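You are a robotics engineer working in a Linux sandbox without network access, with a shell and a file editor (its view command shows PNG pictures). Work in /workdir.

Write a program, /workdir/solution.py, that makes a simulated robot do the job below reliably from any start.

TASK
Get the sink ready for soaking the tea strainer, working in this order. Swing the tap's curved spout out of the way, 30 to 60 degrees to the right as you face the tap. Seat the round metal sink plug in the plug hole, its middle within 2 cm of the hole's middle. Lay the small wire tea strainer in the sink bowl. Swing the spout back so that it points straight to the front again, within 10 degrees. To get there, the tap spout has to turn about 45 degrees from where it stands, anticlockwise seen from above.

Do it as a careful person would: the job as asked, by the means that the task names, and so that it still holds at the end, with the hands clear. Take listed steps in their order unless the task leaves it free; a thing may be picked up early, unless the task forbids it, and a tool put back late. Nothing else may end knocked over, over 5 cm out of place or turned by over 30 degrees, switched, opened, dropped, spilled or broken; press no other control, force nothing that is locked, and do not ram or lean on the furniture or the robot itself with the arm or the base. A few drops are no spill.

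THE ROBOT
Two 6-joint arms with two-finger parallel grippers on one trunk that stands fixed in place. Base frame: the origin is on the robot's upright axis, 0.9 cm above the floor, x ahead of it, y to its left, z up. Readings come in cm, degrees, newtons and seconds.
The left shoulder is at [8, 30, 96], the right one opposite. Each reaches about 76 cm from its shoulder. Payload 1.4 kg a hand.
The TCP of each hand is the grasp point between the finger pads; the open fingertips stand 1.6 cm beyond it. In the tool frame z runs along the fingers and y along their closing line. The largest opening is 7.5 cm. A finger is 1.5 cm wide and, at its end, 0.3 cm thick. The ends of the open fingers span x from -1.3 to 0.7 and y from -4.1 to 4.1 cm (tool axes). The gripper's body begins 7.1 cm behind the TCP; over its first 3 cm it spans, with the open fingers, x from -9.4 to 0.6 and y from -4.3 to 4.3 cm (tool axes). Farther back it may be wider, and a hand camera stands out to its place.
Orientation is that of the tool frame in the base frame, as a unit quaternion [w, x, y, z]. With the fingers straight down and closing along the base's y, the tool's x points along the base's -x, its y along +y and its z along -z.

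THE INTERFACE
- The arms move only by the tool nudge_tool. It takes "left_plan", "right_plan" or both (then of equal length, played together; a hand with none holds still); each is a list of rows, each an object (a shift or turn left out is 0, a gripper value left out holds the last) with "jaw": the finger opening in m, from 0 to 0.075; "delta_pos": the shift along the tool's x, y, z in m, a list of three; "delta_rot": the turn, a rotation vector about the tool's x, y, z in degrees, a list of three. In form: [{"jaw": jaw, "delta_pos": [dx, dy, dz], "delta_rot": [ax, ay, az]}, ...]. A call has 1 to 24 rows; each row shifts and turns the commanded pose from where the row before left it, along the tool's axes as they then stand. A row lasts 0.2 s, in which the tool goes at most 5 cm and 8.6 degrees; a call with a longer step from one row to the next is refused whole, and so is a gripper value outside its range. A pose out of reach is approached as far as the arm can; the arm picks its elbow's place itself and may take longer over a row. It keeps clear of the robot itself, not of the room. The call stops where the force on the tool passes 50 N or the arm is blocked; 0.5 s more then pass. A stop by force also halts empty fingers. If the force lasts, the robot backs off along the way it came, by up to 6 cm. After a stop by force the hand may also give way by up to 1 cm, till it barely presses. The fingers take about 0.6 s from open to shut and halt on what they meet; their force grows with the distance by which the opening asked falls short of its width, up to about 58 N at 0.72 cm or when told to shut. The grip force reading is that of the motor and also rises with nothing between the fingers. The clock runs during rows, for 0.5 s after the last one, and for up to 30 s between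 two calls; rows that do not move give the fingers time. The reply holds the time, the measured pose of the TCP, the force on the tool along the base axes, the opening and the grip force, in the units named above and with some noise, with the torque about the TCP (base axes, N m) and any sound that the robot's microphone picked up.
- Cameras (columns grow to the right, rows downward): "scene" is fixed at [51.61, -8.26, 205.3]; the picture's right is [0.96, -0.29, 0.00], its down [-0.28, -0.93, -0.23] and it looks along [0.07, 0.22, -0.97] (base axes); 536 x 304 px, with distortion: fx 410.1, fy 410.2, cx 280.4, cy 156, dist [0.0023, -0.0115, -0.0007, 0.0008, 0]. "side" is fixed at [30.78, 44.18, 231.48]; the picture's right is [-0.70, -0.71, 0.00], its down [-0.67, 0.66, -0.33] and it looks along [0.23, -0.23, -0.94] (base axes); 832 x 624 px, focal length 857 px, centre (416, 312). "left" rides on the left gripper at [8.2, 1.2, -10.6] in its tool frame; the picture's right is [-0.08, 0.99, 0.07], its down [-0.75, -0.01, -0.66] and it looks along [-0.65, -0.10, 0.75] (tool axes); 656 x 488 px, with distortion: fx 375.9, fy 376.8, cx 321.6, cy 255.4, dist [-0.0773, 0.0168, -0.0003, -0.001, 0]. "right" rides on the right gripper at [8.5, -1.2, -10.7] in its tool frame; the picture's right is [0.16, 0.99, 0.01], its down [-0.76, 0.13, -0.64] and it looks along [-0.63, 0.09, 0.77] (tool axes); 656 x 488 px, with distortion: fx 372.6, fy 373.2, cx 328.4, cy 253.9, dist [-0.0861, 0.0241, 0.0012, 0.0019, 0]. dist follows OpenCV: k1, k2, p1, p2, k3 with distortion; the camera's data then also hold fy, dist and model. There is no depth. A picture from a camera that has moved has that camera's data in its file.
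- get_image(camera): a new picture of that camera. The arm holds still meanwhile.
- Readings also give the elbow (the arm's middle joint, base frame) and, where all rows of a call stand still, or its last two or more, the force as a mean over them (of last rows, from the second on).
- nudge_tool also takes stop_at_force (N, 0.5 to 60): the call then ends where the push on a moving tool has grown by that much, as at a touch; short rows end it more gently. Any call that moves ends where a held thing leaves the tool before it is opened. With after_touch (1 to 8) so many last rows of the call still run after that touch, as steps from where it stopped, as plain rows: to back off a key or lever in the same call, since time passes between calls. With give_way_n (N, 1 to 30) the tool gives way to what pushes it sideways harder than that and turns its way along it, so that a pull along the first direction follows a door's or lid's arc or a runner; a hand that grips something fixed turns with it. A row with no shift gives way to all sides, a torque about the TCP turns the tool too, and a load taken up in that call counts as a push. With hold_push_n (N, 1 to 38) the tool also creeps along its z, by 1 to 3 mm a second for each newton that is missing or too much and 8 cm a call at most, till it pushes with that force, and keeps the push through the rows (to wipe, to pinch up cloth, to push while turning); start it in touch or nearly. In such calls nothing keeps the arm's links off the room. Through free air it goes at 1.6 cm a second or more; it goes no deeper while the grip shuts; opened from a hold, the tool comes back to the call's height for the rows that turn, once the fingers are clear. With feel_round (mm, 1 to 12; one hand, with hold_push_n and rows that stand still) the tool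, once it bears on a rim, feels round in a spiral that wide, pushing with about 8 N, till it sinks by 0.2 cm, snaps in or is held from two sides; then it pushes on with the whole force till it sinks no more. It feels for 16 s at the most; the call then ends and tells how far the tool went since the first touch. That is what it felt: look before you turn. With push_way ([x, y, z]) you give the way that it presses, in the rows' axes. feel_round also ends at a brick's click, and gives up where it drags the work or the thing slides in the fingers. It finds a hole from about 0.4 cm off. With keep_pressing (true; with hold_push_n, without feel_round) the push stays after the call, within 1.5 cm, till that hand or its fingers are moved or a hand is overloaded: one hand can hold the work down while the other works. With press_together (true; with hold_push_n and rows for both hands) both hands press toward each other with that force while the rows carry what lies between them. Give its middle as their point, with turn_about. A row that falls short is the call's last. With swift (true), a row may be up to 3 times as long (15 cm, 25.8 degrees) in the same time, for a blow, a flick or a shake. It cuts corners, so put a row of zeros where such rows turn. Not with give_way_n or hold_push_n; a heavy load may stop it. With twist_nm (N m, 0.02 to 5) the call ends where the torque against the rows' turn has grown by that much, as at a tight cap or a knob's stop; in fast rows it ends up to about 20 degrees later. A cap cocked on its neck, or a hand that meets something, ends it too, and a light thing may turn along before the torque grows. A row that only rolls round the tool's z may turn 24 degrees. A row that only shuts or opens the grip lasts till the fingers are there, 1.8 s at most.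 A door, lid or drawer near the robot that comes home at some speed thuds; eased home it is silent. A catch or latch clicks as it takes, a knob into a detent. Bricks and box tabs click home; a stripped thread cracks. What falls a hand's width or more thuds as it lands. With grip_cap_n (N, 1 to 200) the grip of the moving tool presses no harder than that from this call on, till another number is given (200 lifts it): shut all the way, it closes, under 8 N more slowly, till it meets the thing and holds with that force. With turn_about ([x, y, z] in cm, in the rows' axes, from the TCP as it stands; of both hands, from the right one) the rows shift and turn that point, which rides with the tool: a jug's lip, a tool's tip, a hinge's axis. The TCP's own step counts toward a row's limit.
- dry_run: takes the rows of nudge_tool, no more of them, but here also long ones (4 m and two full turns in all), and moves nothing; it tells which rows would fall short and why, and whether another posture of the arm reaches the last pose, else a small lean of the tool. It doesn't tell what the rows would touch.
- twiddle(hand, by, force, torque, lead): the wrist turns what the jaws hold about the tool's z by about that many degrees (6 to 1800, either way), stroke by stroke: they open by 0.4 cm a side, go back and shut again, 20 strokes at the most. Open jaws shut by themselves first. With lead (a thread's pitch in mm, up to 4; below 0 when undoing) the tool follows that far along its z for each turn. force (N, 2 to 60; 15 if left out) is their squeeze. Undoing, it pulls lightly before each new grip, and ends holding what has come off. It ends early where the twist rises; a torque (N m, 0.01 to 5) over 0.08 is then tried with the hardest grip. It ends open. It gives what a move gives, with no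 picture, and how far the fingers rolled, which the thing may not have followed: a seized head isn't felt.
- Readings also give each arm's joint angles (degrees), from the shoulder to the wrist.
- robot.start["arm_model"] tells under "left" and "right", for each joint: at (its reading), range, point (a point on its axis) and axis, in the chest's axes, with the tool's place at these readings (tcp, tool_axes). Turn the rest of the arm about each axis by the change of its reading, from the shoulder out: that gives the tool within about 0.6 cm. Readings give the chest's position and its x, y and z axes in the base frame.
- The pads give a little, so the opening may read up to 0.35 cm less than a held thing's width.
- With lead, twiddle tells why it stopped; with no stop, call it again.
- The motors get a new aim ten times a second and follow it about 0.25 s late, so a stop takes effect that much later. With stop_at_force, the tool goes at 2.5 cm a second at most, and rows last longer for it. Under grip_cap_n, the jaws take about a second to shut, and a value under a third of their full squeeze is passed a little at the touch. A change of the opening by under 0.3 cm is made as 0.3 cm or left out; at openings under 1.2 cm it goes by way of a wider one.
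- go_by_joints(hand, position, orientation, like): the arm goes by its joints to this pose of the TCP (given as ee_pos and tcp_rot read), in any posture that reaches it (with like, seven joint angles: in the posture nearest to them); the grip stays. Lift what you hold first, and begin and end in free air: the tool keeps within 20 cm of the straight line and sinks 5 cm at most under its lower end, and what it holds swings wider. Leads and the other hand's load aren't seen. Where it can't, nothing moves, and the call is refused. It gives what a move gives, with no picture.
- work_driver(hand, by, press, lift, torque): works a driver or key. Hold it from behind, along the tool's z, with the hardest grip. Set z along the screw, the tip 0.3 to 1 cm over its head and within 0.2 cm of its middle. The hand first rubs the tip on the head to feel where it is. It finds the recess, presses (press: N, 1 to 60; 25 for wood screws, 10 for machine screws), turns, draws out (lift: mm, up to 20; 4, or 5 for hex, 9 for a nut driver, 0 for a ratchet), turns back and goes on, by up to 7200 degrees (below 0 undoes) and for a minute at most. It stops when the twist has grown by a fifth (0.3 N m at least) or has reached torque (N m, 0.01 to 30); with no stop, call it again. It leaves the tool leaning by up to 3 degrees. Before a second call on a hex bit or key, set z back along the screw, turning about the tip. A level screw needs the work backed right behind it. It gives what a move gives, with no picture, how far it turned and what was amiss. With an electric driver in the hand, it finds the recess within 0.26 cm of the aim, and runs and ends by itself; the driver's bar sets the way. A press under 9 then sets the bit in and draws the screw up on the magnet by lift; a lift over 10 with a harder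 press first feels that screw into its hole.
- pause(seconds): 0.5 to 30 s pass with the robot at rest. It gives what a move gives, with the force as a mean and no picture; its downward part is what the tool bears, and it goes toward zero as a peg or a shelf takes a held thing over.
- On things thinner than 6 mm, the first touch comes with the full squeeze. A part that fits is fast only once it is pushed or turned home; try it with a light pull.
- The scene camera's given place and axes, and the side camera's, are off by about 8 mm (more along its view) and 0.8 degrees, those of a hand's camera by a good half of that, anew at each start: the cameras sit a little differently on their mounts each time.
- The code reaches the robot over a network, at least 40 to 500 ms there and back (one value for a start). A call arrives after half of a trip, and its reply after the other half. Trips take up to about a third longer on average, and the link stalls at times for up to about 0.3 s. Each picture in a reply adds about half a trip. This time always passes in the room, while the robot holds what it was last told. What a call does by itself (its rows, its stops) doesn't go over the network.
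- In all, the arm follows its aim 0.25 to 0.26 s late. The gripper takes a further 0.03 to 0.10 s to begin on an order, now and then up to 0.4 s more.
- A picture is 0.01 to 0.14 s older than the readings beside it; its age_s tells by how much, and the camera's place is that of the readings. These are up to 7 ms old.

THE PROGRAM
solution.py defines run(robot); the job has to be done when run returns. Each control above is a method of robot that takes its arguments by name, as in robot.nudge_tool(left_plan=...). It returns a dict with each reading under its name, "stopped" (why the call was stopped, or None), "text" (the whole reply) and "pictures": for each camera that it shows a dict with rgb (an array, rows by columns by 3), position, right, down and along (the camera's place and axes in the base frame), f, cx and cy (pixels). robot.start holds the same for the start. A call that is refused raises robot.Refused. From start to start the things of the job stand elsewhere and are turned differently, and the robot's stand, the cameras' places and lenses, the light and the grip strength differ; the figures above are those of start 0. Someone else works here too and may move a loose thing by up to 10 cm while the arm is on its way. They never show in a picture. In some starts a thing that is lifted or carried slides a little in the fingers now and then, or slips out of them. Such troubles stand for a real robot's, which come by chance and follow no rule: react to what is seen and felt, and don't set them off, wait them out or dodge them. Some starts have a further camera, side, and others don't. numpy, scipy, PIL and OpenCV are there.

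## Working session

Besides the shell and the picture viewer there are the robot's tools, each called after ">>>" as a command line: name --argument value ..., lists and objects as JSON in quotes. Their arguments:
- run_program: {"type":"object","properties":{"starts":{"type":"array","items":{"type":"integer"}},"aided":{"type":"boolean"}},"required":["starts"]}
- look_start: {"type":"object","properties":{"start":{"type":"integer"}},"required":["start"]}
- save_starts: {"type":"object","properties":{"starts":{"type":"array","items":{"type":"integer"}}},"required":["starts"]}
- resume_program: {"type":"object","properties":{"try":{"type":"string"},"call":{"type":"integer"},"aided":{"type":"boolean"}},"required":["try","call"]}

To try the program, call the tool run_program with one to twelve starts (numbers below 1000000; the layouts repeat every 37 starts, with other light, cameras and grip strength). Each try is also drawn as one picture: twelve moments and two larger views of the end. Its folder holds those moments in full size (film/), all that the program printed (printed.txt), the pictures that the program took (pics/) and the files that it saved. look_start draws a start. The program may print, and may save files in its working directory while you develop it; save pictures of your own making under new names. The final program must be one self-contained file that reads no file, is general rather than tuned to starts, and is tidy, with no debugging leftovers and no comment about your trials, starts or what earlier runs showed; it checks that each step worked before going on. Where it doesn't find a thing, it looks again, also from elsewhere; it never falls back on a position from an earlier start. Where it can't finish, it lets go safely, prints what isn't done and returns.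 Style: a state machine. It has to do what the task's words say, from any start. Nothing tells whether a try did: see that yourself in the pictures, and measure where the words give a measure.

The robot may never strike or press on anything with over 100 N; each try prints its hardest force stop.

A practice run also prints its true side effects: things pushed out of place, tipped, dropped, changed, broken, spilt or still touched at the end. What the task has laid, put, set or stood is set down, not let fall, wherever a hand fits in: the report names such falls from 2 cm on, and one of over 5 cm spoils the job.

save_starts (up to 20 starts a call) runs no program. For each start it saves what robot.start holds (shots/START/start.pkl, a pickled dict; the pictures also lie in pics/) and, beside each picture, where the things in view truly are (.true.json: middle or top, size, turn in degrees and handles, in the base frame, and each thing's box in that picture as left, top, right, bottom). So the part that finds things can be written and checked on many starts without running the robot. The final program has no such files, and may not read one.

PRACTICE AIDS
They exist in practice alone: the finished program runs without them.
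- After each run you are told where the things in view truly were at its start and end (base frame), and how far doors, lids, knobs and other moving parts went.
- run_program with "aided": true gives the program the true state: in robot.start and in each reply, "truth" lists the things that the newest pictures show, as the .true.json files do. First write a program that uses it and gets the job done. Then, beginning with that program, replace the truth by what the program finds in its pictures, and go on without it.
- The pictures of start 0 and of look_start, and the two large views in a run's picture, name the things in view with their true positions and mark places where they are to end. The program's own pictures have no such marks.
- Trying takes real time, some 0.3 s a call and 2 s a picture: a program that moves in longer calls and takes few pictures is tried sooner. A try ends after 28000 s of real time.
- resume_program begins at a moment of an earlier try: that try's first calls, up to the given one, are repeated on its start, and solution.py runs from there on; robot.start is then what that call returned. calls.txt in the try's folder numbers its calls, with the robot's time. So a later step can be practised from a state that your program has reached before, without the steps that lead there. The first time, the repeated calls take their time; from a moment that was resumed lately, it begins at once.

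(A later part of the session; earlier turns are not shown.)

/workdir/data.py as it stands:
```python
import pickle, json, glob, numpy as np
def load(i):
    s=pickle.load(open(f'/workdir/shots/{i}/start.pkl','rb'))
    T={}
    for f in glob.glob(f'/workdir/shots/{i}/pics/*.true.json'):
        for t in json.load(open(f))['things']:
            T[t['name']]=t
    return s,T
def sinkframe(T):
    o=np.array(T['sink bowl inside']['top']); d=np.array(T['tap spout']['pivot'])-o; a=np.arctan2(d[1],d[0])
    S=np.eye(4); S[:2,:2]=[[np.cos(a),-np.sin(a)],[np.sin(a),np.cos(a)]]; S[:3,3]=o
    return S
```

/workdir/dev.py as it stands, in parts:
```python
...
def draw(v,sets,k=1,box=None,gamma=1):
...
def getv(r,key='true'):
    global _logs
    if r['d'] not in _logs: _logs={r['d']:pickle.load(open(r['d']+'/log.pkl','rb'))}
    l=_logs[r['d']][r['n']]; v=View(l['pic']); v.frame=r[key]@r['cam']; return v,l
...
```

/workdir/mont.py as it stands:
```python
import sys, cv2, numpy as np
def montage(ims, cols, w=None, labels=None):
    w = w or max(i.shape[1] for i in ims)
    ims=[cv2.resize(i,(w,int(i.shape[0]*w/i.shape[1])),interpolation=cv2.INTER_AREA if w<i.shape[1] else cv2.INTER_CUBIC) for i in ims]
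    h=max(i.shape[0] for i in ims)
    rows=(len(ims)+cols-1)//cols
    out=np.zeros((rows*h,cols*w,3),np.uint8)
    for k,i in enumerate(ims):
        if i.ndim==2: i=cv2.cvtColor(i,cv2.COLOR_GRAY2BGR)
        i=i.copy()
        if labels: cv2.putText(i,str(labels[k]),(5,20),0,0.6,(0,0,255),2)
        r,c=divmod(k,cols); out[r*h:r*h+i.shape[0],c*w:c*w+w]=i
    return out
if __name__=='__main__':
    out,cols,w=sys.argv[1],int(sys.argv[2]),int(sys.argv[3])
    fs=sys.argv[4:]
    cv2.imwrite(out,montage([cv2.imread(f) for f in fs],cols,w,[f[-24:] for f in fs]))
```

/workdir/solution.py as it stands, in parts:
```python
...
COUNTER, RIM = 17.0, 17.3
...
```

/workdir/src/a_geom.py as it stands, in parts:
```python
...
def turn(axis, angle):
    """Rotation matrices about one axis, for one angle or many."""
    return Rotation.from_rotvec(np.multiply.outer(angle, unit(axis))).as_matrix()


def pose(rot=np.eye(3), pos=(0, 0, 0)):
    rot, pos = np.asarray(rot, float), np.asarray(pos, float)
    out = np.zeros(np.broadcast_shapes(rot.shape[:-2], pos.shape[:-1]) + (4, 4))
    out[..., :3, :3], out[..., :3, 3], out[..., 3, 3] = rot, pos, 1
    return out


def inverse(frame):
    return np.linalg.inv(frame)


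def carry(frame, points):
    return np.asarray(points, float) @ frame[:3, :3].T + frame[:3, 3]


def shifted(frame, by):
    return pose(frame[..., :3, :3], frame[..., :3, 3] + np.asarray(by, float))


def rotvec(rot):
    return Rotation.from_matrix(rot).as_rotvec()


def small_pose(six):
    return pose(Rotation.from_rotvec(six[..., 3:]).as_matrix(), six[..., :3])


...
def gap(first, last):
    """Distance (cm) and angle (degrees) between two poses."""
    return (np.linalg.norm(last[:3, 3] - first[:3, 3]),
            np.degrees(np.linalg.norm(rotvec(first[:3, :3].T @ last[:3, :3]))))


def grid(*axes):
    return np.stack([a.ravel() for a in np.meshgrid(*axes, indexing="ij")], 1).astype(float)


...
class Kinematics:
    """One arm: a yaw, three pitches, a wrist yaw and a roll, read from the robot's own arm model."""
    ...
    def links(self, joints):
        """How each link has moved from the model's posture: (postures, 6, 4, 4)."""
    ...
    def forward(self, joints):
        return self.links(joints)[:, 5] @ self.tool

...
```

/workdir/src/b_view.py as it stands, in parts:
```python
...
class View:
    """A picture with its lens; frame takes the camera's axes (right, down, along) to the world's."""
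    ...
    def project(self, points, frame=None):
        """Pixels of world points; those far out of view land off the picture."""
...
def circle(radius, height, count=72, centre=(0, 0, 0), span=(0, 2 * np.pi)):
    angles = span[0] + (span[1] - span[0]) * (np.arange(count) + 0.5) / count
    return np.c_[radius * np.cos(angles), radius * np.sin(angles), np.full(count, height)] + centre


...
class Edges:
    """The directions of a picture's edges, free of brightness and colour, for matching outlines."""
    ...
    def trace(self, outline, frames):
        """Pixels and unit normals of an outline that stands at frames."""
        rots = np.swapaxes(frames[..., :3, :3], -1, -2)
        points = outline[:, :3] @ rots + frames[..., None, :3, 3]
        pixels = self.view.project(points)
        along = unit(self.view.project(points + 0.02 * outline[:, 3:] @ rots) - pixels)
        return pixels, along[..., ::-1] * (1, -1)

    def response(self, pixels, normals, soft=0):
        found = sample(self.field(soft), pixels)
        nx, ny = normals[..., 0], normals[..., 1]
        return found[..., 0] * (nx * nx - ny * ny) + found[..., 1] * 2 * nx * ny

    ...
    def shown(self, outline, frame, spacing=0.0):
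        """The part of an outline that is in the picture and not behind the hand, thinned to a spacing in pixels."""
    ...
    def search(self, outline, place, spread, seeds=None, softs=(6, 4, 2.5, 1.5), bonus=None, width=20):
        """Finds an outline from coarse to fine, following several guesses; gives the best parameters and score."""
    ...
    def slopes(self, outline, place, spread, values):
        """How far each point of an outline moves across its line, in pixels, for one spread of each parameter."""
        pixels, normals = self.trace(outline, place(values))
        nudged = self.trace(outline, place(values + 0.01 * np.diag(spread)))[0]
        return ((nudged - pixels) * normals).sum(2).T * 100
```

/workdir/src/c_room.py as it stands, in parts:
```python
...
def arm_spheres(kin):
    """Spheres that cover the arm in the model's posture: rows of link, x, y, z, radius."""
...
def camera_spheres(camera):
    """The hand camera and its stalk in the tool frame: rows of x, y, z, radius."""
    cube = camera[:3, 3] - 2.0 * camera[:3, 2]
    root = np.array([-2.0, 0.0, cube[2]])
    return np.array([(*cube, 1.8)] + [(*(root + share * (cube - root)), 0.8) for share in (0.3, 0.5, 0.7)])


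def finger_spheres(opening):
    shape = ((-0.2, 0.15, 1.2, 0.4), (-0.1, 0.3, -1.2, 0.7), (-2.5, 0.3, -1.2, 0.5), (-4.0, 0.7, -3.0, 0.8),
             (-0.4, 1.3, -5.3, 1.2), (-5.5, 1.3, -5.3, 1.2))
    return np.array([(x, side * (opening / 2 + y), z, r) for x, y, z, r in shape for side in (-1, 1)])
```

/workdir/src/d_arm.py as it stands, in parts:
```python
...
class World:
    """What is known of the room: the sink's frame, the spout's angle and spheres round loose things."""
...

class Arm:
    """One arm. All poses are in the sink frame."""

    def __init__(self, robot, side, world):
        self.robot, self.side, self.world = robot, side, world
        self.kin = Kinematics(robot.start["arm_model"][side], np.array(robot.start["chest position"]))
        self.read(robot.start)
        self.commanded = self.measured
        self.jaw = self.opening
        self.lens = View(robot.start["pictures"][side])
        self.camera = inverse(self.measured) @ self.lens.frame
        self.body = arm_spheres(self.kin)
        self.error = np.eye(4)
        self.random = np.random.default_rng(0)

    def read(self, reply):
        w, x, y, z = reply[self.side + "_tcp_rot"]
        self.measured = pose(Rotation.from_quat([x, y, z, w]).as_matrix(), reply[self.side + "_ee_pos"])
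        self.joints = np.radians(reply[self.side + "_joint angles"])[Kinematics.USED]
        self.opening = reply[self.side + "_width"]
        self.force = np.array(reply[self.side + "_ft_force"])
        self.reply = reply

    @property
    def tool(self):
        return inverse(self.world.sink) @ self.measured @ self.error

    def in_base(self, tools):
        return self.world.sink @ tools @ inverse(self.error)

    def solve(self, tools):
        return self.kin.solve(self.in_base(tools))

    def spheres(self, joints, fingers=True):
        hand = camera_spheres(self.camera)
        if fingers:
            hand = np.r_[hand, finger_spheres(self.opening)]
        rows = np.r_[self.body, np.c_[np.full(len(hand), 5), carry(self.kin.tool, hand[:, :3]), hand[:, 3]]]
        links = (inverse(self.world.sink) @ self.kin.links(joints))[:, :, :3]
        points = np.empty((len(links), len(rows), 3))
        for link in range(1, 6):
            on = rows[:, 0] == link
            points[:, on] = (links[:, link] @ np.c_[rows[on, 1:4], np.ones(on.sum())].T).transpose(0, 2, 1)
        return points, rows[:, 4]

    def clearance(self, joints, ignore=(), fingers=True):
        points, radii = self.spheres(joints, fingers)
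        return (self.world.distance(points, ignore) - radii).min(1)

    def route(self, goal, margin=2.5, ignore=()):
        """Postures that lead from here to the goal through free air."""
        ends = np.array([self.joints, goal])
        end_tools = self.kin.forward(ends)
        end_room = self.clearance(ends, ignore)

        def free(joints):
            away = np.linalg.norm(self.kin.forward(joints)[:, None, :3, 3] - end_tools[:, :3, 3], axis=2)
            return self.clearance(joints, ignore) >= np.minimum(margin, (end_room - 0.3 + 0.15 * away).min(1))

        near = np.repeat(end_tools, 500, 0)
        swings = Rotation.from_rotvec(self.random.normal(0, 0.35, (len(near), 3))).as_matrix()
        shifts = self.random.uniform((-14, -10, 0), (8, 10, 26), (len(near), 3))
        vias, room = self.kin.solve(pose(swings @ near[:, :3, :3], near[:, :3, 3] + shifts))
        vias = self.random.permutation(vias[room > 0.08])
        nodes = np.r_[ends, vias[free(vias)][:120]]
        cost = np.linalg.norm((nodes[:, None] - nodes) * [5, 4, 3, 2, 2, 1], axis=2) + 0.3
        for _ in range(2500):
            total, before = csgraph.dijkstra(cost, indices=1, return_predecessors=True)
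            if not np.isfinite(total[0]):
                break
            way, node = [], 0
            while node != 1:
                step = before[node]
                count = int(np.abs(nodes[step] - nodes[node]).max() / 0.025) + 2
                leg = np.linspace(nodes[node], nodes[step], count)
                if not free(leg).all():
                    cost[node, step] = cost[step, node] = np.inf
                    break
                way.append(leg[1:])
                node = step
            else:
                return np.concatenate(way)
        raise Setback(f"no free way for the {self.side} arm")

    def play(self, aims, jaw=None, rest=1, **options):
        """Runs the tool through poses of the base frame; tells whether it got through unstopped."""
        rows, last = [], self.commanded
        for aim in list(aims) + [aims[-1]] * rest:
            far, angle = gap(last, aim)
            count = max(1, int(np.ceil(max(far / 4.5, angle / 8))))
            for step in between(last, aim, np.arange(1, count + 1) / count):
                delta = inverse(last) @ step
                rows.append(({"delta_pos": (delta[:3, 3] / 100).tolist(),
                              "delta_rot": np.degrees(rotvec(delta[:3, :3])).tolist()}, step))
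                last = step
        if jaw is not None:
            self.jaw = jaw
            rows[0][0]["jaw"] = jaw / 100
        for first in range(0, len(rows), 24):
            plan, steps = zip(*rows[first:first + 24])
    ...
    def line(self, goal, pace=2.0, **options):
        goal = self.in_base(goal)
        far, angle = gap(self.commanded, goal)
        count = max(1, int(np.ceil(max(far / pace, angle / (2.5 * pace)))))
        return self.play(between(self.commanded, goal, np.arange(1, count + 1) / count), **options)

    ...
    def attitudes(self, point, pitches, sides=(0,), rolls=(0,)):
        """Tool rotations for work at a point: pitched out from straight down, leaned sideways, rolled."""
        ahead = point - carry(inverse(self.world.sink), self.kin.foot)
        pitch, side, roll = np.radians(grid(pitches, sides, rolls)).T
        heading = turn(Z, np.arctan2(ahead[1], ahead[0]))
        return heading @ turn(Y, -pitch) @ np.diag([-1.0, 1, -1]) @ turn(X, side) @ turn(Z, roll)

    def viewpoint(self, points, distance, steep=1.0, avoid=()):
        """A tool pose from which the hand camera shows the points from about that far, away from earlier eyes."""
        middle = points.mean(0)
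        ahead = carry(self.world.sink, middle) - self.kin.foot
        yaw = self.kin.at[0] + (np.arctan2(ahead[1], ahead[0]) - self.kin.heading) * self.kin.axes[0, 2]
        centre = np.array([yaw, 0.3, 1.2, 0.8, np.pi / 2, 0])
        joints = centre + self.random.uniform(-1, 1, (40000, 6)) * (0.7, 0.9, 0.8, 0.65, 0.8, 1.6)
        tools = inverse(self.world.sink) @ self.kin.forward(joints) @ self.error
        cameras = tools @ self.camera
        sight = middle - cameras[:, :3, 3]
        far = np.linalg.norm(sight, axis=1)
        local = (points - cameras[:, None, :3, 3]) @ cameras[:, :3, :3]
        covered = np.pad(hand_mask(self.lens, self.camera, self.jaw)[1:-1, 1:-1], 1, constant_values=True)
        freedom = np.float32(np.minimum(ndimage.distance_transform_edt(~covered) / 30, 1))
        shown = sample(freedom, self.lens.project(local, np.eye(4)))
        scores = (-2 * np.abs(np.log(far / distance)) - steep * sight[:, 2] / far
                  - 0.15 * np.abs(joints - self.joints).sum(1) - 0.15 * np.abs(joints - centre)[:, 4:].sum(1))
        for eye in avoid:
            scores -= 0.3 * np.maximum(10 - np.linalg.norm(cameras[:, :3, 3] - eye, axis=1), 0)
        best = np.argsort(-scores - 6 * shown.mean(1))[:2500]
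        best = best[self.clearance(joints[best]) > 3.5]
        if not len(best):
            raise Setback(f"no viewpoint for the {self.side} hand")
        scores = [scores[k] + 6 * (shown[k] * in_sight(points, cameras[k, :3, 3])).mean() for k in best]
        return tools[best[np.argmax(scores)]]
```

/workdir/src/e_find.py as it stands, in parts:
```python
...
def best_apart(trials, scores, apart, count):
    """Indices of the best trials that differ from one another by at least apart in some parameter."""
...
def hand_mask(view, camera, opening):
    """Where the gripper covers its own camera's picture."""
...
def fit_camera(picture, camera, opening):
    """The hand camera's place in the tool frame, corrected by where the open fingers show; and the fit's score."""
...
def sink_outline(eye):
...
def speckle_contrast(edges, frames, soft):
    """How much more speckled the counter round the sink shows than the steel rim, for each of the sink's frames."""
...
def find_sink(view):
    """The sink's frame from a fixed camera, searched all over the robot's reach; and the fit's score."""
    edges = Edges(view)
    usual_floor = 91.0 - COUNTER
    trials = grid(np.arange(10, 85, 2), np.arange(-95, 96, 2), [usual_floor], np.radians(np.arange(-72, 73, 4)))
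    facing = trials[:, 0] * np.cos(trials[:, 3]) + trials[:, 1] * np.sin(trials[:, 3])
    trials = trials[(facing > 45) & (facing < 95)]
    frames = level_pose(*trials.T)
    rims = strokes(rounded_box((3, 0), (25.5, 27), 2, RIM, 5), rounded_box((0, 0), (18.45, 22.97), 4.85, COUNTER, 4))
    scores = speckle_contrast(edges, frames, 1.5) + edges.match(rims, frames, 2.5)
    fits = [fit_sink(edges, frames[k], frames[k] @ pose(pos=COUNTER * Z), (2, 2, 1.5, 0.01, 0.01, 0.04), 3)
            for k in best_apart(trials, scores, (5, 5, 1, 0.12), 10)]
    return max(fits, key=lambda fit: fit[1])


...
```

```bash
cd /workdir && cat > t6.py <<'E'
from dev import *
R=pickle.load(open('tmp/prep.pkl','rb')); s,T=load(0)
KK={h:Kinematics(s['arm_model'][h],np.array(s['chest position'])) for h in('left','right')}
six=lambda F:np.concatenate([F[...,:3,3],rotvec(F[...,:3,:3])],-1)
G={}
for r in R:
    if r['s']<0.38 or (r['tag'] in('str','strnear') and r['h']=='left'): continue
    v,l=getv(r); e=Edges(v,hand_mask(v,r['cam'],r['w'])); K=KK[r['h']]
    o=e.shown(sink_outline(v.frame[:3,3]),np.eye(4),4); t=r['true']
    A=e.slopes(o,lambda x:t@inverse(t@small_pose(x)),np.ones(6)*.01,np.zeros(6))*100
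    w=np.clip(e.response(*e.trace(o,np.eye(4))),0,1)
    C=inverse(A.T*w@A/20+np.eye(6)*1e-3)
    q=K.solve(r['S']@r['tool'])[0][0]
    J=six(inverse(K.forward(q))@K.forward(q+1e-4*np.eye(6)))/1e-4
    G.setdefault((r['d'],r['h']),[]).append((six(inverse(r['tool'])@t),J.T,C,r['tag'],q))
pickle.dump(G,open('tmp/G.pkl','wb'))
E
python t6.py; cat > t7.py <<'E'
from dev import *
from scipy.linalg import block_diag
G=pickle.load(open('tmp/G.pkl','rb')); d=np.radians(1)
def covs(p,g):
    p=np.exp(p); off=p[:6]*d; play=p[6:12]*d; tf=np.r_[[p[12]]*3,[p[13]*d]*3]; tn=np.r_[[p[14]]*3,[p[15]*d]*3]
    J=np.concatenate([x[1] for x in g]); I=np.tile(np.eye(6),(len(g),1))
    return J*off**2@J.T+I*tf**2@I.T, block_diag(*[x[1]*play**2@x[1].T+np.diag(tn**2)+x[2]*p[16]**2 for x in g])
def nll(p):
    t=0
    for g in G.values():
        A,B=covs(p,g); y=np.concatenate([x[0] for x in g]); C=A+B
        m=y@np.linalg.solve(C,y); t+=np.linalg.slogdet(C)[1]+(len(y)+10)*np.log1p(m/10)
    return t
r=optimize.minimize(nll,np.log([1]*6+[.3]*6+[.2,.4,.1,.2,1]),method='L-BFGS-B',bounds=[(-5,3)]*17)
print(np.exp(r.x),r.fun)
for k,g in list(G.items())[:8]:
    A,B=covs(r.x,g); y=np.concatenate([x[0] for x in g]); a=np.linalg.solve(A+B,y); res=(B@a).reshape(-1,6)
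    J=np.concatenate([x[1] for x in g]); print(k,(np.exp(r.x[:6])*d)**2*(J.T@a)/d)
    if k[1]=='left':
        for x,e in zip(g,res): print('   %-8s'%x[3],e*[1,1,1,57,57,57],np.sqrt(np.diag(x[2]))*[1,1,1,57,57,57])
E
python t7.py
```

```text
[0.48 0.55 0.25 1.43 1.28 2.28 0.12 0.01 0.01 0.01 0.11 0.01 0.3  0.31 0.22 0.01 0.96] -2143.2125067712186
('runs/005_start111', 'left') [-0.15  0.45 -0.07  2.03 -0.48 -3.09]
   sink     [-0.14 -0.17  0.05 -0.64  0.1  -0.12] [0.09 0.29 0.12 0.32 0.16 0.16]
   spout    [ 0.15 -0.56  0.04 -0.26 -0.09 -0.11] [0.1  0.35 0.13 0.38 0.14 0.16]
   floor    [-0.41 -0.06 -0.16 -0.09 -0.03 -0.05] [0.1  0.07 0.1  0.12 0.25 0.16]
   plug     [ 0.33  0.53 -0.    0.31 -0.1  -0.21] [0.09 0.1  0.06 0.16 0.38 0.52]
   plugnear [ 0.08 -0.19  0.18  0.18  0.1   0.27] [0.1  0.13 0.11 0.71 0.42 0.66]
   holenear [-0.05 -0.2   0.02  0.05  0.27 -0.18] [0.05 0.04 0.11 0.35 0.37 0.7 ]
('runs/005_start111', 'right') [-0.33  0.45  0.01  0.72 -0.62 -2.  ]
('runs/005_start112', 'left') [-0.72  1.06 -0.02  2.63 -1.74 -0.31]
   sink     [-0.42  0.38 -0.03 -0.07  0.07 -0.11] [0.06 0.18 0.09 0.23 0.11 0.12]
   spout    [ 0.23  0.28  0.35 -0.01 -0.2   0.15] [0.16 0.32 0.13 0.33 0.16 0.19]
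   floor    [ 0.46 -0.71 -0.01 -0.44 -0.29 -0.14] [0.19 0.17 0.15 0.19 0.28 0.22]
   plug     [-0.23 -0.36 -0.17 -0.04 -0.16 -0.04] [0.13 0.07 0.08 0.12 0.3  0.2 ]
   holenear [ 0.16  0.04 -0.1   1.11  0.37  0.95] [0.04 0.05 0.11 0.48 0.31 0.75]
('runs/005_start112', 'right') [-0.43 -0.1   0.01  0.04 -1.62  1.51]
('runs/005_start113', 'left') [ 0.82 -0.    0.25 -2.62  1.18 -3.47]
   sink     [ 0.13  0.72 -0.23  0.47  0.15 -0.04] [0.1  0.18 0.08 0.21 0.17 0.11]
   spout    [ 0.02  0.91 -0.45  0.23  0.08 -0.24] [0.34 0.41 0.22 0.51 0.34 0.21]
   floor    [-0.25 -0.44 -0.22 -0.26 -0.19  0.12] [0.16 0.12 0.07 0.19 0.28 0.13]
   plug     [-0.41 -0.59 -0.08 -0.15  0.42 -0.18] [0.18 0.2  0.17 0.75 1.02 0.38]
   plugnear [ 0.22 -0.01 -0.18  0.59 -0.03  0.53] [0.02 0.04 0.06 0.48 0.19 0.32]
   holenear [ 0.24 -0.06  0.43  0.33  0.04  0.55] [0.03 0.03 0.08 0.55 0.25 0.48]
('runs/005_start113', 'right') [ 0.7   0.19  0.    0.07  2.6  -1.28]
('runs/005_start114', 'right') [-0.17  0.44  0.13 -1.79 -0.12  1.69]
('runs/005_start115', 'left') [ 1.04  0.57 -0.02  0.5   2.79 -1.74]
   sink     [-0.09 -0.04  0.02 -0.19 -0.04  0.04] [0.09 0.28 0.1  0.3  0.13 0.13]
   spout    [-0.17  0.08  0.02 -0.24  0.04 -0.07] [0.31 0.28 0.21 0.35 0.26 0.16]
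   floor    [ 0.21 -0.38 -0.41 -0.07  0.02 -0.06] [0.09 0.13 0.06 0.18 0.21 0.16]
   plug     [ 0.08  0.04  0.1  -0.38  0.03 -0.13] [0.09 0.15 0.08 0.43 0.57 0.32]
   plugnear [ 0.02 -0.36  0.06  0.06  0.09 -0.05] [0.04 0.07 0.09 0.39 0.25 0.32]
   holenear [-0.1   0.01  0.11  1.02  0.06  1.25] [0.03 0.03 0.08 0.72 0.28 0.9 ]
```

```bash
cd /workdir && cat > t7.py <<'E'
from dev import *
from scipy.linalg import block_diag
G=pickle.load(open('tmp/G.pkl','rb')); d=np.radians(1); s,T=load(0)
KK={h:Kinematics(s['arm_model'][h],np.array(s['chest position'])) for h in('left','right')}
names=['j%d'%i for i in range(6)]+['t_base']+['t%d'%i for i in range(6)]+['r%d'%i for i in range(6)]+['p%d'%i for i in range(6)]+['nt','nr','C']
D=[]
for (dd,h),g in G.items():
    K=KK[h]; J=np.concatenate([x[1] for x in g]); M=[np.outer(J[:,i],J[:,i])*d*d for i in range(6)]
    Ls=[np.r_[[np.eye(4)],K.links(x[4])[0]] for x in g]; Ts=[K.forward(x[4])[0] for x in g]
    for i in range(7):
        A=np.concatenate([np.r_[t[:3,:3].T@L[i,:3,:3],np.zeros((3,3))] for L,t in zip(Ls,Ts)]); M.append(A@A.T)
    for i in range(6):
        A=[]
        for L,t in zip(Ls,Ts):
            ax=t[:3,:3].T@L[i+1,:3,:3]; p=carry(inverse(t)@L[i+1],K.points[i]); A.append(np.r_[np.cross(ax.T,-p).T,ax])
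        A=np.concatenate(A)*d; M.append(A@A.T)
    for i in range(6): M.append(block_diag(*[np.outer(x[1][:,i],x[1][:,i])*d*d for x in g]))
    M+=[np.diag(np.tile([1,1,1,0,0,0.],len(g))),np.diag(np.tile([0,0,0,1,1,1.],len(g)))*d*d,block_diag(*[x[2] for x in g])]
    D.append((np.array(M),np.concatenate([x[0] for x in g])))
def nll(p):
    t=0
    for M,y in D:
        C=np.tensordot(p**2+1e-5,M,1); m=y@np.linalg.solve(C,y); t+=np.linalg.slogdet(C)[1]+(len(y)+10)*np.log1p(m/10)
    return t
r=optimize.minimize(nll,np.ones(len(names))*.5,method='L-BFGS-B')
print({n:round(abs(x),2) for n,x in zip(names,r.x.tolist())},r.fun)
for f in sorted(glob.glob('runs/005*')):
    T=pickle.load(open(f+'/log.pkl','rb'))[-1]['T']; print(T['plug']['size'],T['tea strainer']['size'],T['sink bowl inside']['size'],T['tea strainer']['tilt'],T['plug']['tilt'],T['tap spout']['now'])
E
python t7.py
```

```text
{'j0': 0.15, 'j1': 0.35, 'j2': 0.0, 'j3': 1.69, 'j4': 1.18, 'j5': 2.28, 't_base': 0.4, 't0': 0.1, 't1': 0.24, 't2': 0.0, 't3': 0.25, 't4': 0.12, 't5': 0.17, 'r0': 0.33, 'r1': 0.16, 'r2': 0.0, 'r3': 0.25, 'r4': 0.0, 'r5': 0.25, 'p0': 0.14, 'p1': 0.03, 'p2': 0.0, 'p3': 0.03, 'p4': 0.1, 'p5': 0.0, 'nt': 0.09, 'nr': 0.0, 'C': 0.88} -2293.8753402266957
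[6.8, 6.8, 2.7] [18.4, 6.5, 4.7] [43.6, 34.6] 0 0 0.0
[6.8, 6.8, 2.7] [18.4, 6.5, 4.7] [43.6, 34.6] 0 0 0.0
[6.8, 6.8, 2.7] [18.4, 6.5, 4.7] [43.6, 34.6] 0 0 0.0
[6.8, 6.8, 2.7] [18.4, 6.5, 4.7] [43.6, 34.6] 0 0 0.0
[6.8, 6.8, 2.7] [18.4, 6.5, 4.7] [43.6, 34.6] 0 0 0.0
[6.8, 6.8, 2.7] [18.4, 6.5, 4.7] [43.6, 34.6] 0 0 0.0
[6.8, 6.8, 2.7] [18.4, 6.5, 4.7] [43.6, 34.6] 0 0 0.0
[6.8, 6.8, 2.7] [18.4, 6.5, 4.7] [43.6, 34.6] 0 0 0.0
[6.8, 6.8, 2.7] [18.4, 6.5, 4.7] [43.6, 34.6] 0 0 0.0
[6.8, 6.8, 2.7] [18.4, 6.5, 4.7] [43.6, 34.6] 0 0 0.0
[6.8, 6.8, 2.7] [18.4, 6.5, 4.7] [43.6, 34.6] 0 0 0.0
[6.8, 6.8, 2.7] [18.4, 6.5, 4.7] [43.6, 34.6] 0 0 0.0
```

```bash
cd /workdir
python - <<'E'
s=open('src/d_arm.py').read()
a=s.index('class Arm:'); b=s.index('    def clearance(')
s=s[:a]+'''class Arm:
    """One arm with its camera. Poses are in the sink frame unless they are called measured or commanded.

    The readings differ from the truth by errors in the sink's pose (6), the joints (6) and the hand (6),
    which a Kalman filter learns from the sink's outline in each picture.
    """

    DOUBT = np.r_[1.8, 1.8, 1.5, np.radians([0.3, 0.3, 1.2, 0.4, 0.5, 0.3, 1.8, 1.5, 2.5]),
                  0.35, 0.35, 0.35, np.radians([0.35, 0.35, 0.35])]

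    def __init__(self, robot, side, world):
        self.robot, self.side, self.world = robot, side, world
        self.kin = Kinematics(robot.start["arm_model"][side], np.array(robot.start["chest position"]))
        self.read(robot.start)
        self.commanded, self.home, self.looked_from = self.measured, self.joints, self.joints
        self.jaw = self.opening
        self.lens = View(robot.start["pictures"][side])
        self.mount = inverse(self.measured) @ self.lens.frame
        self.camera, self.camera_score = fit_camera(robot.start["pictures"][side], self.mount, self.opening)
        self.body = arm_spheres(self.kin)
        self.load = np.zeros((0, 4))
        self.errors, self.doubt = np.zeros(18), np.diag(self.DOUBT ** 2)
        self.random = np.random.default_rng(0)

    def read(self, reply):
        w, x, y, z = reply[self.side + "_tcp_rot"]
        self.measured = pose(Rotation.from_quat([x, y, z, w]).as_matrix(), reply[self.side + "_ee_pos"])
        self.joints = np.radians(reply[self.side + "_joint angles"])[Kinematics.USED]
        self.opening = reply[self.side + "_width"]
        self.force = np.array(reply[self.side + "_ft_force"])
        self.reply = reply

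    def to_sink(self, errors=None):
        errors = self.errors if errors is None else errors
        return inverse(self.world.sink @ small_pose(errors[..., :6]))

    def tool_at(self, joints, errors=None):
        errors = self.errors if errors is None else errors
        return self.to_sink(errors) @ self.kin.forward(joints + errors[..., 6:12]) @ small_pose(errors[..., 12:])

    @property
    def tool(self):
        return (self.tool_at(self.joints) @ inverse(self.kin.forward(self.joints)))[0] @ self.measured

    @property
    def foot(self):
        return carry(self.to_sink(), self.kin.foot)

    def solve(self, tools):
        """The joint readings at which the tool truly has these poses, and their room (below 0: out of reach)."""
        joints, room = self.kin.solve(inverse(self.to_sink()) @ tools @ inverse(small_pose(self.errors[12:])))
        joints = joints - self.errors[6:12]
        return joints, np.minimum(room, self.kin.room(joints))

    def look(self):
        """Takes a picture and learns from it where the hand is; gives its edges and the sink's score."""
        view = View(self.robot.get_image(camera=self.side)["pictures"][self.side])
        self.measured = view.frame @ inverse(self.mount)
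        kept = np.r_[np.ones(12), np.full(6, np.exp(-np.linalg.norm(self.joints - self.looked_from) / 1.5))]
        self.looked_from, self.errors = self.joints, kept * self.errors
        self.doubt = np.outer(kept, kept) * self.doubt + np.diag((1 - kept ** 2) * self.DOUBT ** 2)
        nudged = inverse(self.tool_at(self.joints)) @ self.tool_at(self.joints, self.errors + 1e-4 * np.eye(18))
        effect = np.c_[nudged[:, :3, 3], rotvec(nudged[:, :3, :3])].T / 1e-4
        scatter, tool = np.linalg.cholesky(effect @ self.doubt @ effect.T), self.tool

        def place(values):
            return tool @ inverse(tool @ small_pose(values @ scatter.T))

        view.frame = tool @ self.camera
        edges = Edges(view, hand_mask(view, self.camera, self.opening))
        values, score, firmness = fit_sink(edges, place, np.ones(6))
        if score > 0.3:
            gain = self.doubt @ effect.T @ inverse(scatter).T
            share = firmness @ inverse(firmness + np.eye(6))
            self.errors = self.errors + gain @ share @ values
            self.doubt = self.doubt - gain @ share @ gain.T
            view.frame = self.tool @ self.camera
        return edges, score

    def spheres(self, joints, fingers=True):
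        hand = camera_spheres(self.camera)
        if fingers:
            hand = np.r_[hand, finger_spheres(self.opening), self.load]
        rows = np.r_[self.body, np.c_[np.full(len(hand), 5), carry(self.kin.tool, hand[:, :3]), hand[:, 3]]]
        links = (self.to_sink() @ self.kin.links(joints + self.errors[6:12]))[:, :, :3]
        points = np.empty((len(links), len(rows), 3))
        for link in range(1, 6):
            on = rows[:, 0] == link
            points[:, on] = (links[:, link] @ np.c_[rows[on, 1:4], np.ones(on.sum())].T).transpose(0, 2, 1)
        return points, rows[:, 4]

'''+s[b:]
s=s.replace("ahead = point - carry(inverse(self.world.sink), self.kin.foot)","ahead = point - self.foot")
s=s.replace("tools = inverse(self.world.sink) @ self.kin.forward(joints) @ self.error","tools = self.tool_at(joints)")
s=s.replace("        goal = self.in_base(goal)\n","        goal = self.kin.forward(self.solve(goal)[0])[0]\n")
open('src/d_arm.py','w').write(s)

s=open('src/e_find.py').read()
a=s.index('    fits = [fit_sink(edges, frames[k]')
s=s[:a]+'''    fits = []
    for rough in frames[best_apart(trials, scores, (5, 5, 1, 0.12), 10)]:
        def place(six):
            return shifted(rough, COUNTER * Z) @ small_pose(six) @ pose(pos=-COUNTER * Z)

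        values, score, _ = fit_sink(edges, place, np.array([2, 2, 1.5, 0.01, 0.01, 0.04]), 3)
        fits.append((place(values * (1, 1, 1, 0, 0, 1)), score))
    return max(fits, key=lambda fit: fit[1])


def fit_sink(edges, place, spread, width=20):
    """The parameters of place that put the sink's outline on its edges, their score and their firmness."""
    rough = place(0 * spread)
    outline = edges.shown(sink_outline(carry(inverse(rough), edges.view.frame[:3, 3])), rough, 4)
    if len(outline) < 20:
        return 0 * spread, 0.0, None
    values, score = edges.search(outline, place, spread, width=width,
                                 bonus=lambda frames, soft: speckle_contrast(edges, frames, soft))
    slopes = edges.slopes(outline, place, spread, values)
    trust = np.clip(edges.response(*edges.trace(outline, place(values))), 0, 1) / 20
    return values, score, slopes.T * trust @ slopes
'''
open('src/e_find.py','w').write(s)
E
cat > prep.py <<'E'
from dev import *
import json
from multiprocessing import Pool
s0,_=load(0)
def pic(d,h):
    p=json.load(open(d+f'/pics/000_{h}.json')); p['rgb']=cv2.imread(d+f'/pics/000_{h}.png')[:,:,::-1]; return p
def reading(h,l):
    q=np.degrees(l['q']); return {h+'_tcp_rot':Rotation.from_matrix(l['tool'][:3,:3]).as_quat(scalar_first=True),h+'_ee_pos':l['tool'][:3,3],h+'_joint angles':np.r_[q[:2],0,q[2:]],h+'_width':l['w'],h+'_ft_force':[0,0,0]}
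class Fake:
    def get_image(s,camera): return {'pictures':{camera:s.p}}
def one(d):
    cv2.setNumThreads(1)
    L=pickle.load(open(d+'/log.pkl','rb')); out=[]; w=World(); w.sink=find_sink(View(pic(d,'scene')))[0]; txt=''
    for h in ('left','right'):
        Lh=[(n,l) for n,l in enumerate(L) if l['cam']==h]
        if not Lh: continue
        l=Lh[0][1]; f=Fake(); p=dict(l['pic']); p['rgb']=pic(d,h)['rgb']
        f.start={**s0,**reading(h,l),h+'_width':7.5,'pictures':{h:p}}; A=Arm(f,h,w)
        for n,l in Lh:
            A.read(reading(h,l)); f.p=l['pic']; t0=A.tool; e,s=A.look(); t=A.tool
            out.append(dict(d=d,n=n,h=h,tag=l['tag'],cam=A.camera,true=t,s=s,w=l['w'],S=l['S']))
            txt+=' %s:%.2f/%.1f/%.1f'%(l['tag'][:5],s,*gap(t0,t))
        txt+=' |'
    print(d[-3:],txt)
    return out
if __name__=='__main__':
    R=sum(Pool(2).map(one,sorted(glob.glob('runs/005*'))),[])
    pickle.dump(R,open('tmp/prep.pkl','wb'))
E
export OMP_NUM_THREADS=1 OPENBLAS_NUM_THREADS=1; time python prep.py | sort
```

```text
111  sink:1.02/1.5/3.5 spout:0.89/0.3/0.3 floor:0.68/0.2/0.3 plug:0.48/0.4/0.3 plugn:0.62/0.3/0.5 holen:0.56/0.1/0.2 | count:0.66/1.8/1.5 str:0.70/0.5/0.7 strne:0.40/0.6/0.2 |
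112  sink:0.93/1.4/4.2 spout:0.84/0.4/0.7 floor:0.64/0.5/0.6 plug:0.62/0.6/0.2 holen:0.63/1.4/0.5 | count:0.74/0.9/2.6 str:0.57/0.3/0.4 strne:0.40/0.3/0.5 |
113  sink:0.99/2.1/4.6 spout:0.77/0.2/0.1 floor:0.63/0.3/0.5 plug:0.56/0.3/0.3 plugn:0.50/0.6/0.3 holen:0.56/0.5/0.3 | count:0.65/1.7/2.6 str:0.70/0.2/0.8 strne:0.47/0.4/0.6 |
114  sink:0.88/1.3/1.9 spout:0.83/0.3/0.4 floor:0.49/0.4/0.4 plug:0.50/0.7/0.2 holen:0.56/0.2/0.3 count:0.73/0.3/0.5 str:0.75/0.1/0.3 strne:0.72/0.1/0.2 |
115  sink:0.94/0.9/3.8 spout:0.92/0.1/0.4 floor:0.65/0.7/0.4 plug:0.60/0.6/0.3 plugn:0.62/0.7/0.2 holen:0.65/0.4/0.1 | count:0.50/0.5/4.6 str:0.58/0.7/0.7 strne:0.26/0.1/0.2 |
116  sink:0.80/2.3/2.6 spout:0.73/0.3/0.5 floor:0.61/0.5/0.2 plug:0.49/0.7/0.1 plugn:0.60/0.3/0.2 holen:0.58/0.1/0.1 count:0.82/0.5/0.6 str:0.85/0.2/0.2 strne:0.71/0.6/0.5 |
118  sink:1.02/1.7/5.4 spout:0.82/0.3/0.4 floor:0.67/0.4/0.2 plug:0.48/0.6/0.4 plugn:0.49/0.3/0.2 holen:0.49/0.3/0.2 count:0.86/0.4/0.3 str:0.46/0.3/0.2 strne:0.30/0.1/0.2 |
120  sink:0.96/1.8/3.5 spout:0.92/0.3/0.3 floor:0.61/0.6/0.7 plug:0.52/1.0/0.3 plugn:0.43/1.3/0.5 holen:0.64/0.7/0.5 | count:0.88/2.4/4.8 str:0.65/0.4/0.2 strne:0.48/0.5/0.2 |
126  sink:0.82/1.8/1.9 spout:0.90/0.2/0.1 floor:0.49/0.2/0.3 plug:0.51/0.3/0.3 plugn:0.39/0.5/0.5 holen:0.61/0.6/0.4 | count:0.46/1.3/1.0 str:0.40/0.8/0.8 strne:0.32/0.1/0.6 |
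132  sink:0.87/0.8/4.1 spout:0.86/0.2/0.3 floor:0.45/0.2/0.3 plug:0.46/0.3/0.6 plugn:0.42/0.3/0.1 holen:0.43/0.0/0.1 | count:0.57/1.0/2.1 str:0.86/0.8/0.3 strne:0.72/0.3/0.3 |
134  sink:0.88/1.2/1.5 spout:0.87/0.1/0.3 floor:0.58/0.1/0.3 plug:0.45/0.1/0.3 plugn:0.46/0.5/0.2 holen:0.46/0.1/0.1 count:0.81/0.5/0.6 str:0.29/0.1/0.1 strne:0.21/0.1/0.1 |
146  sink:0.96/0.9/1.7 spout:0.90/0.2/0.1 floor:0.61/0.2/0.3 plug:0.57/0.6/0.5 plugn:0.54/0.6/0.5 holen:0.66/0.4/0.2 count:0.90/0.5/0.4 str:0.58/0.4/0.5 strne:0.62/0.3/0.2 |
real	0m28.279s
user	0m54.760s
sys	0m0.891s
```

```bash
cd /workdir && cat > t8.py <<'E'
from dev import *
R=pickle.load(open('tmp/prep.pkl','rb')); ims=[]
for r in R:
    if r['tag'] not in('plugnear',): continue
    v,l=getv(r); p=carry(inverse(r['S']),l['T']['plug']['centre'])*[1,1,0]; c=v.project(p+Z)
    ims.append(draw(v,[(circle(3.4,0,24,p),(0,0,255)),(circle(.9,2.7,10,p),(0,255,0))],2.2,(c[0]-100,c[1]-70,c[0]+100,c[1]+70),0.6))
cv2.imwrite('tmp/m.png',montage(ims[:8],4))
E
python t8.py
```

```text
(no output)
```

View /workdir/tmp/m.png

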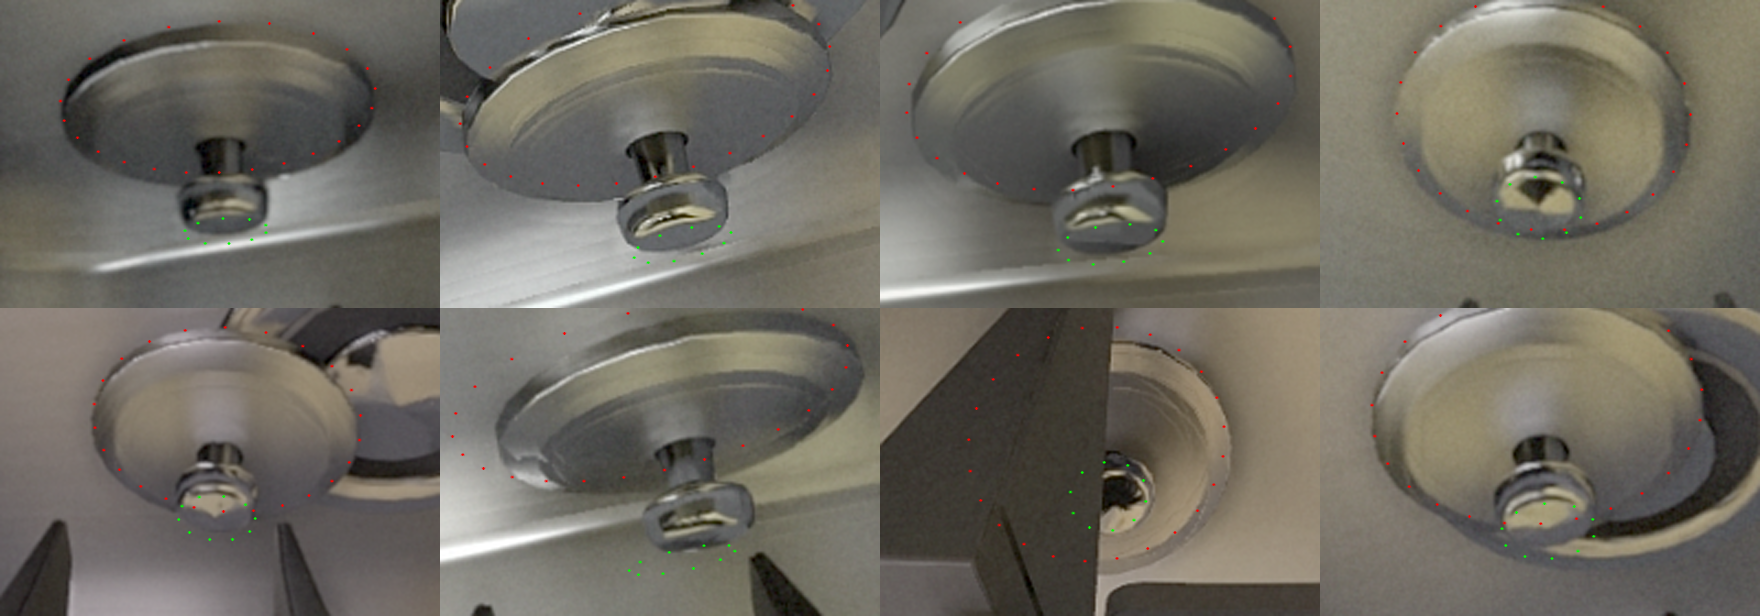

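```bash
cd /workdir
cat > t9.py <<'E'
from dev import *
R=pickle.load(open('tmp/prep.pkl','rb')); ims=[]
for r in R:
    if r['tag'] not in('str',): continue
    v,l=getv(r); T=l['T']['tea strainer']; F=inverse(r['S'])@pose(turn(Z,np.radians(T['yaw'])),T['centre']); F[2,3]=17
    b=v.project(carry(F,grid((-9.2,9.2),(-3,3),(0,4.7)))); c=(b.min(0)+b.max(0))/2
    ims.append(draw(v,[(carry(F,[(-9.2,0,0),(-4,0,1.4),(9.2,0,4.5)]),(0,0,255))],1.9,(c[0]-125,c[1]-100,c[0]+125,c[1]+100),0.7))
cv2.imwrite('tmp/m.png',montage(ims,4))
E
python t9.py
```

```text
(no output)
```

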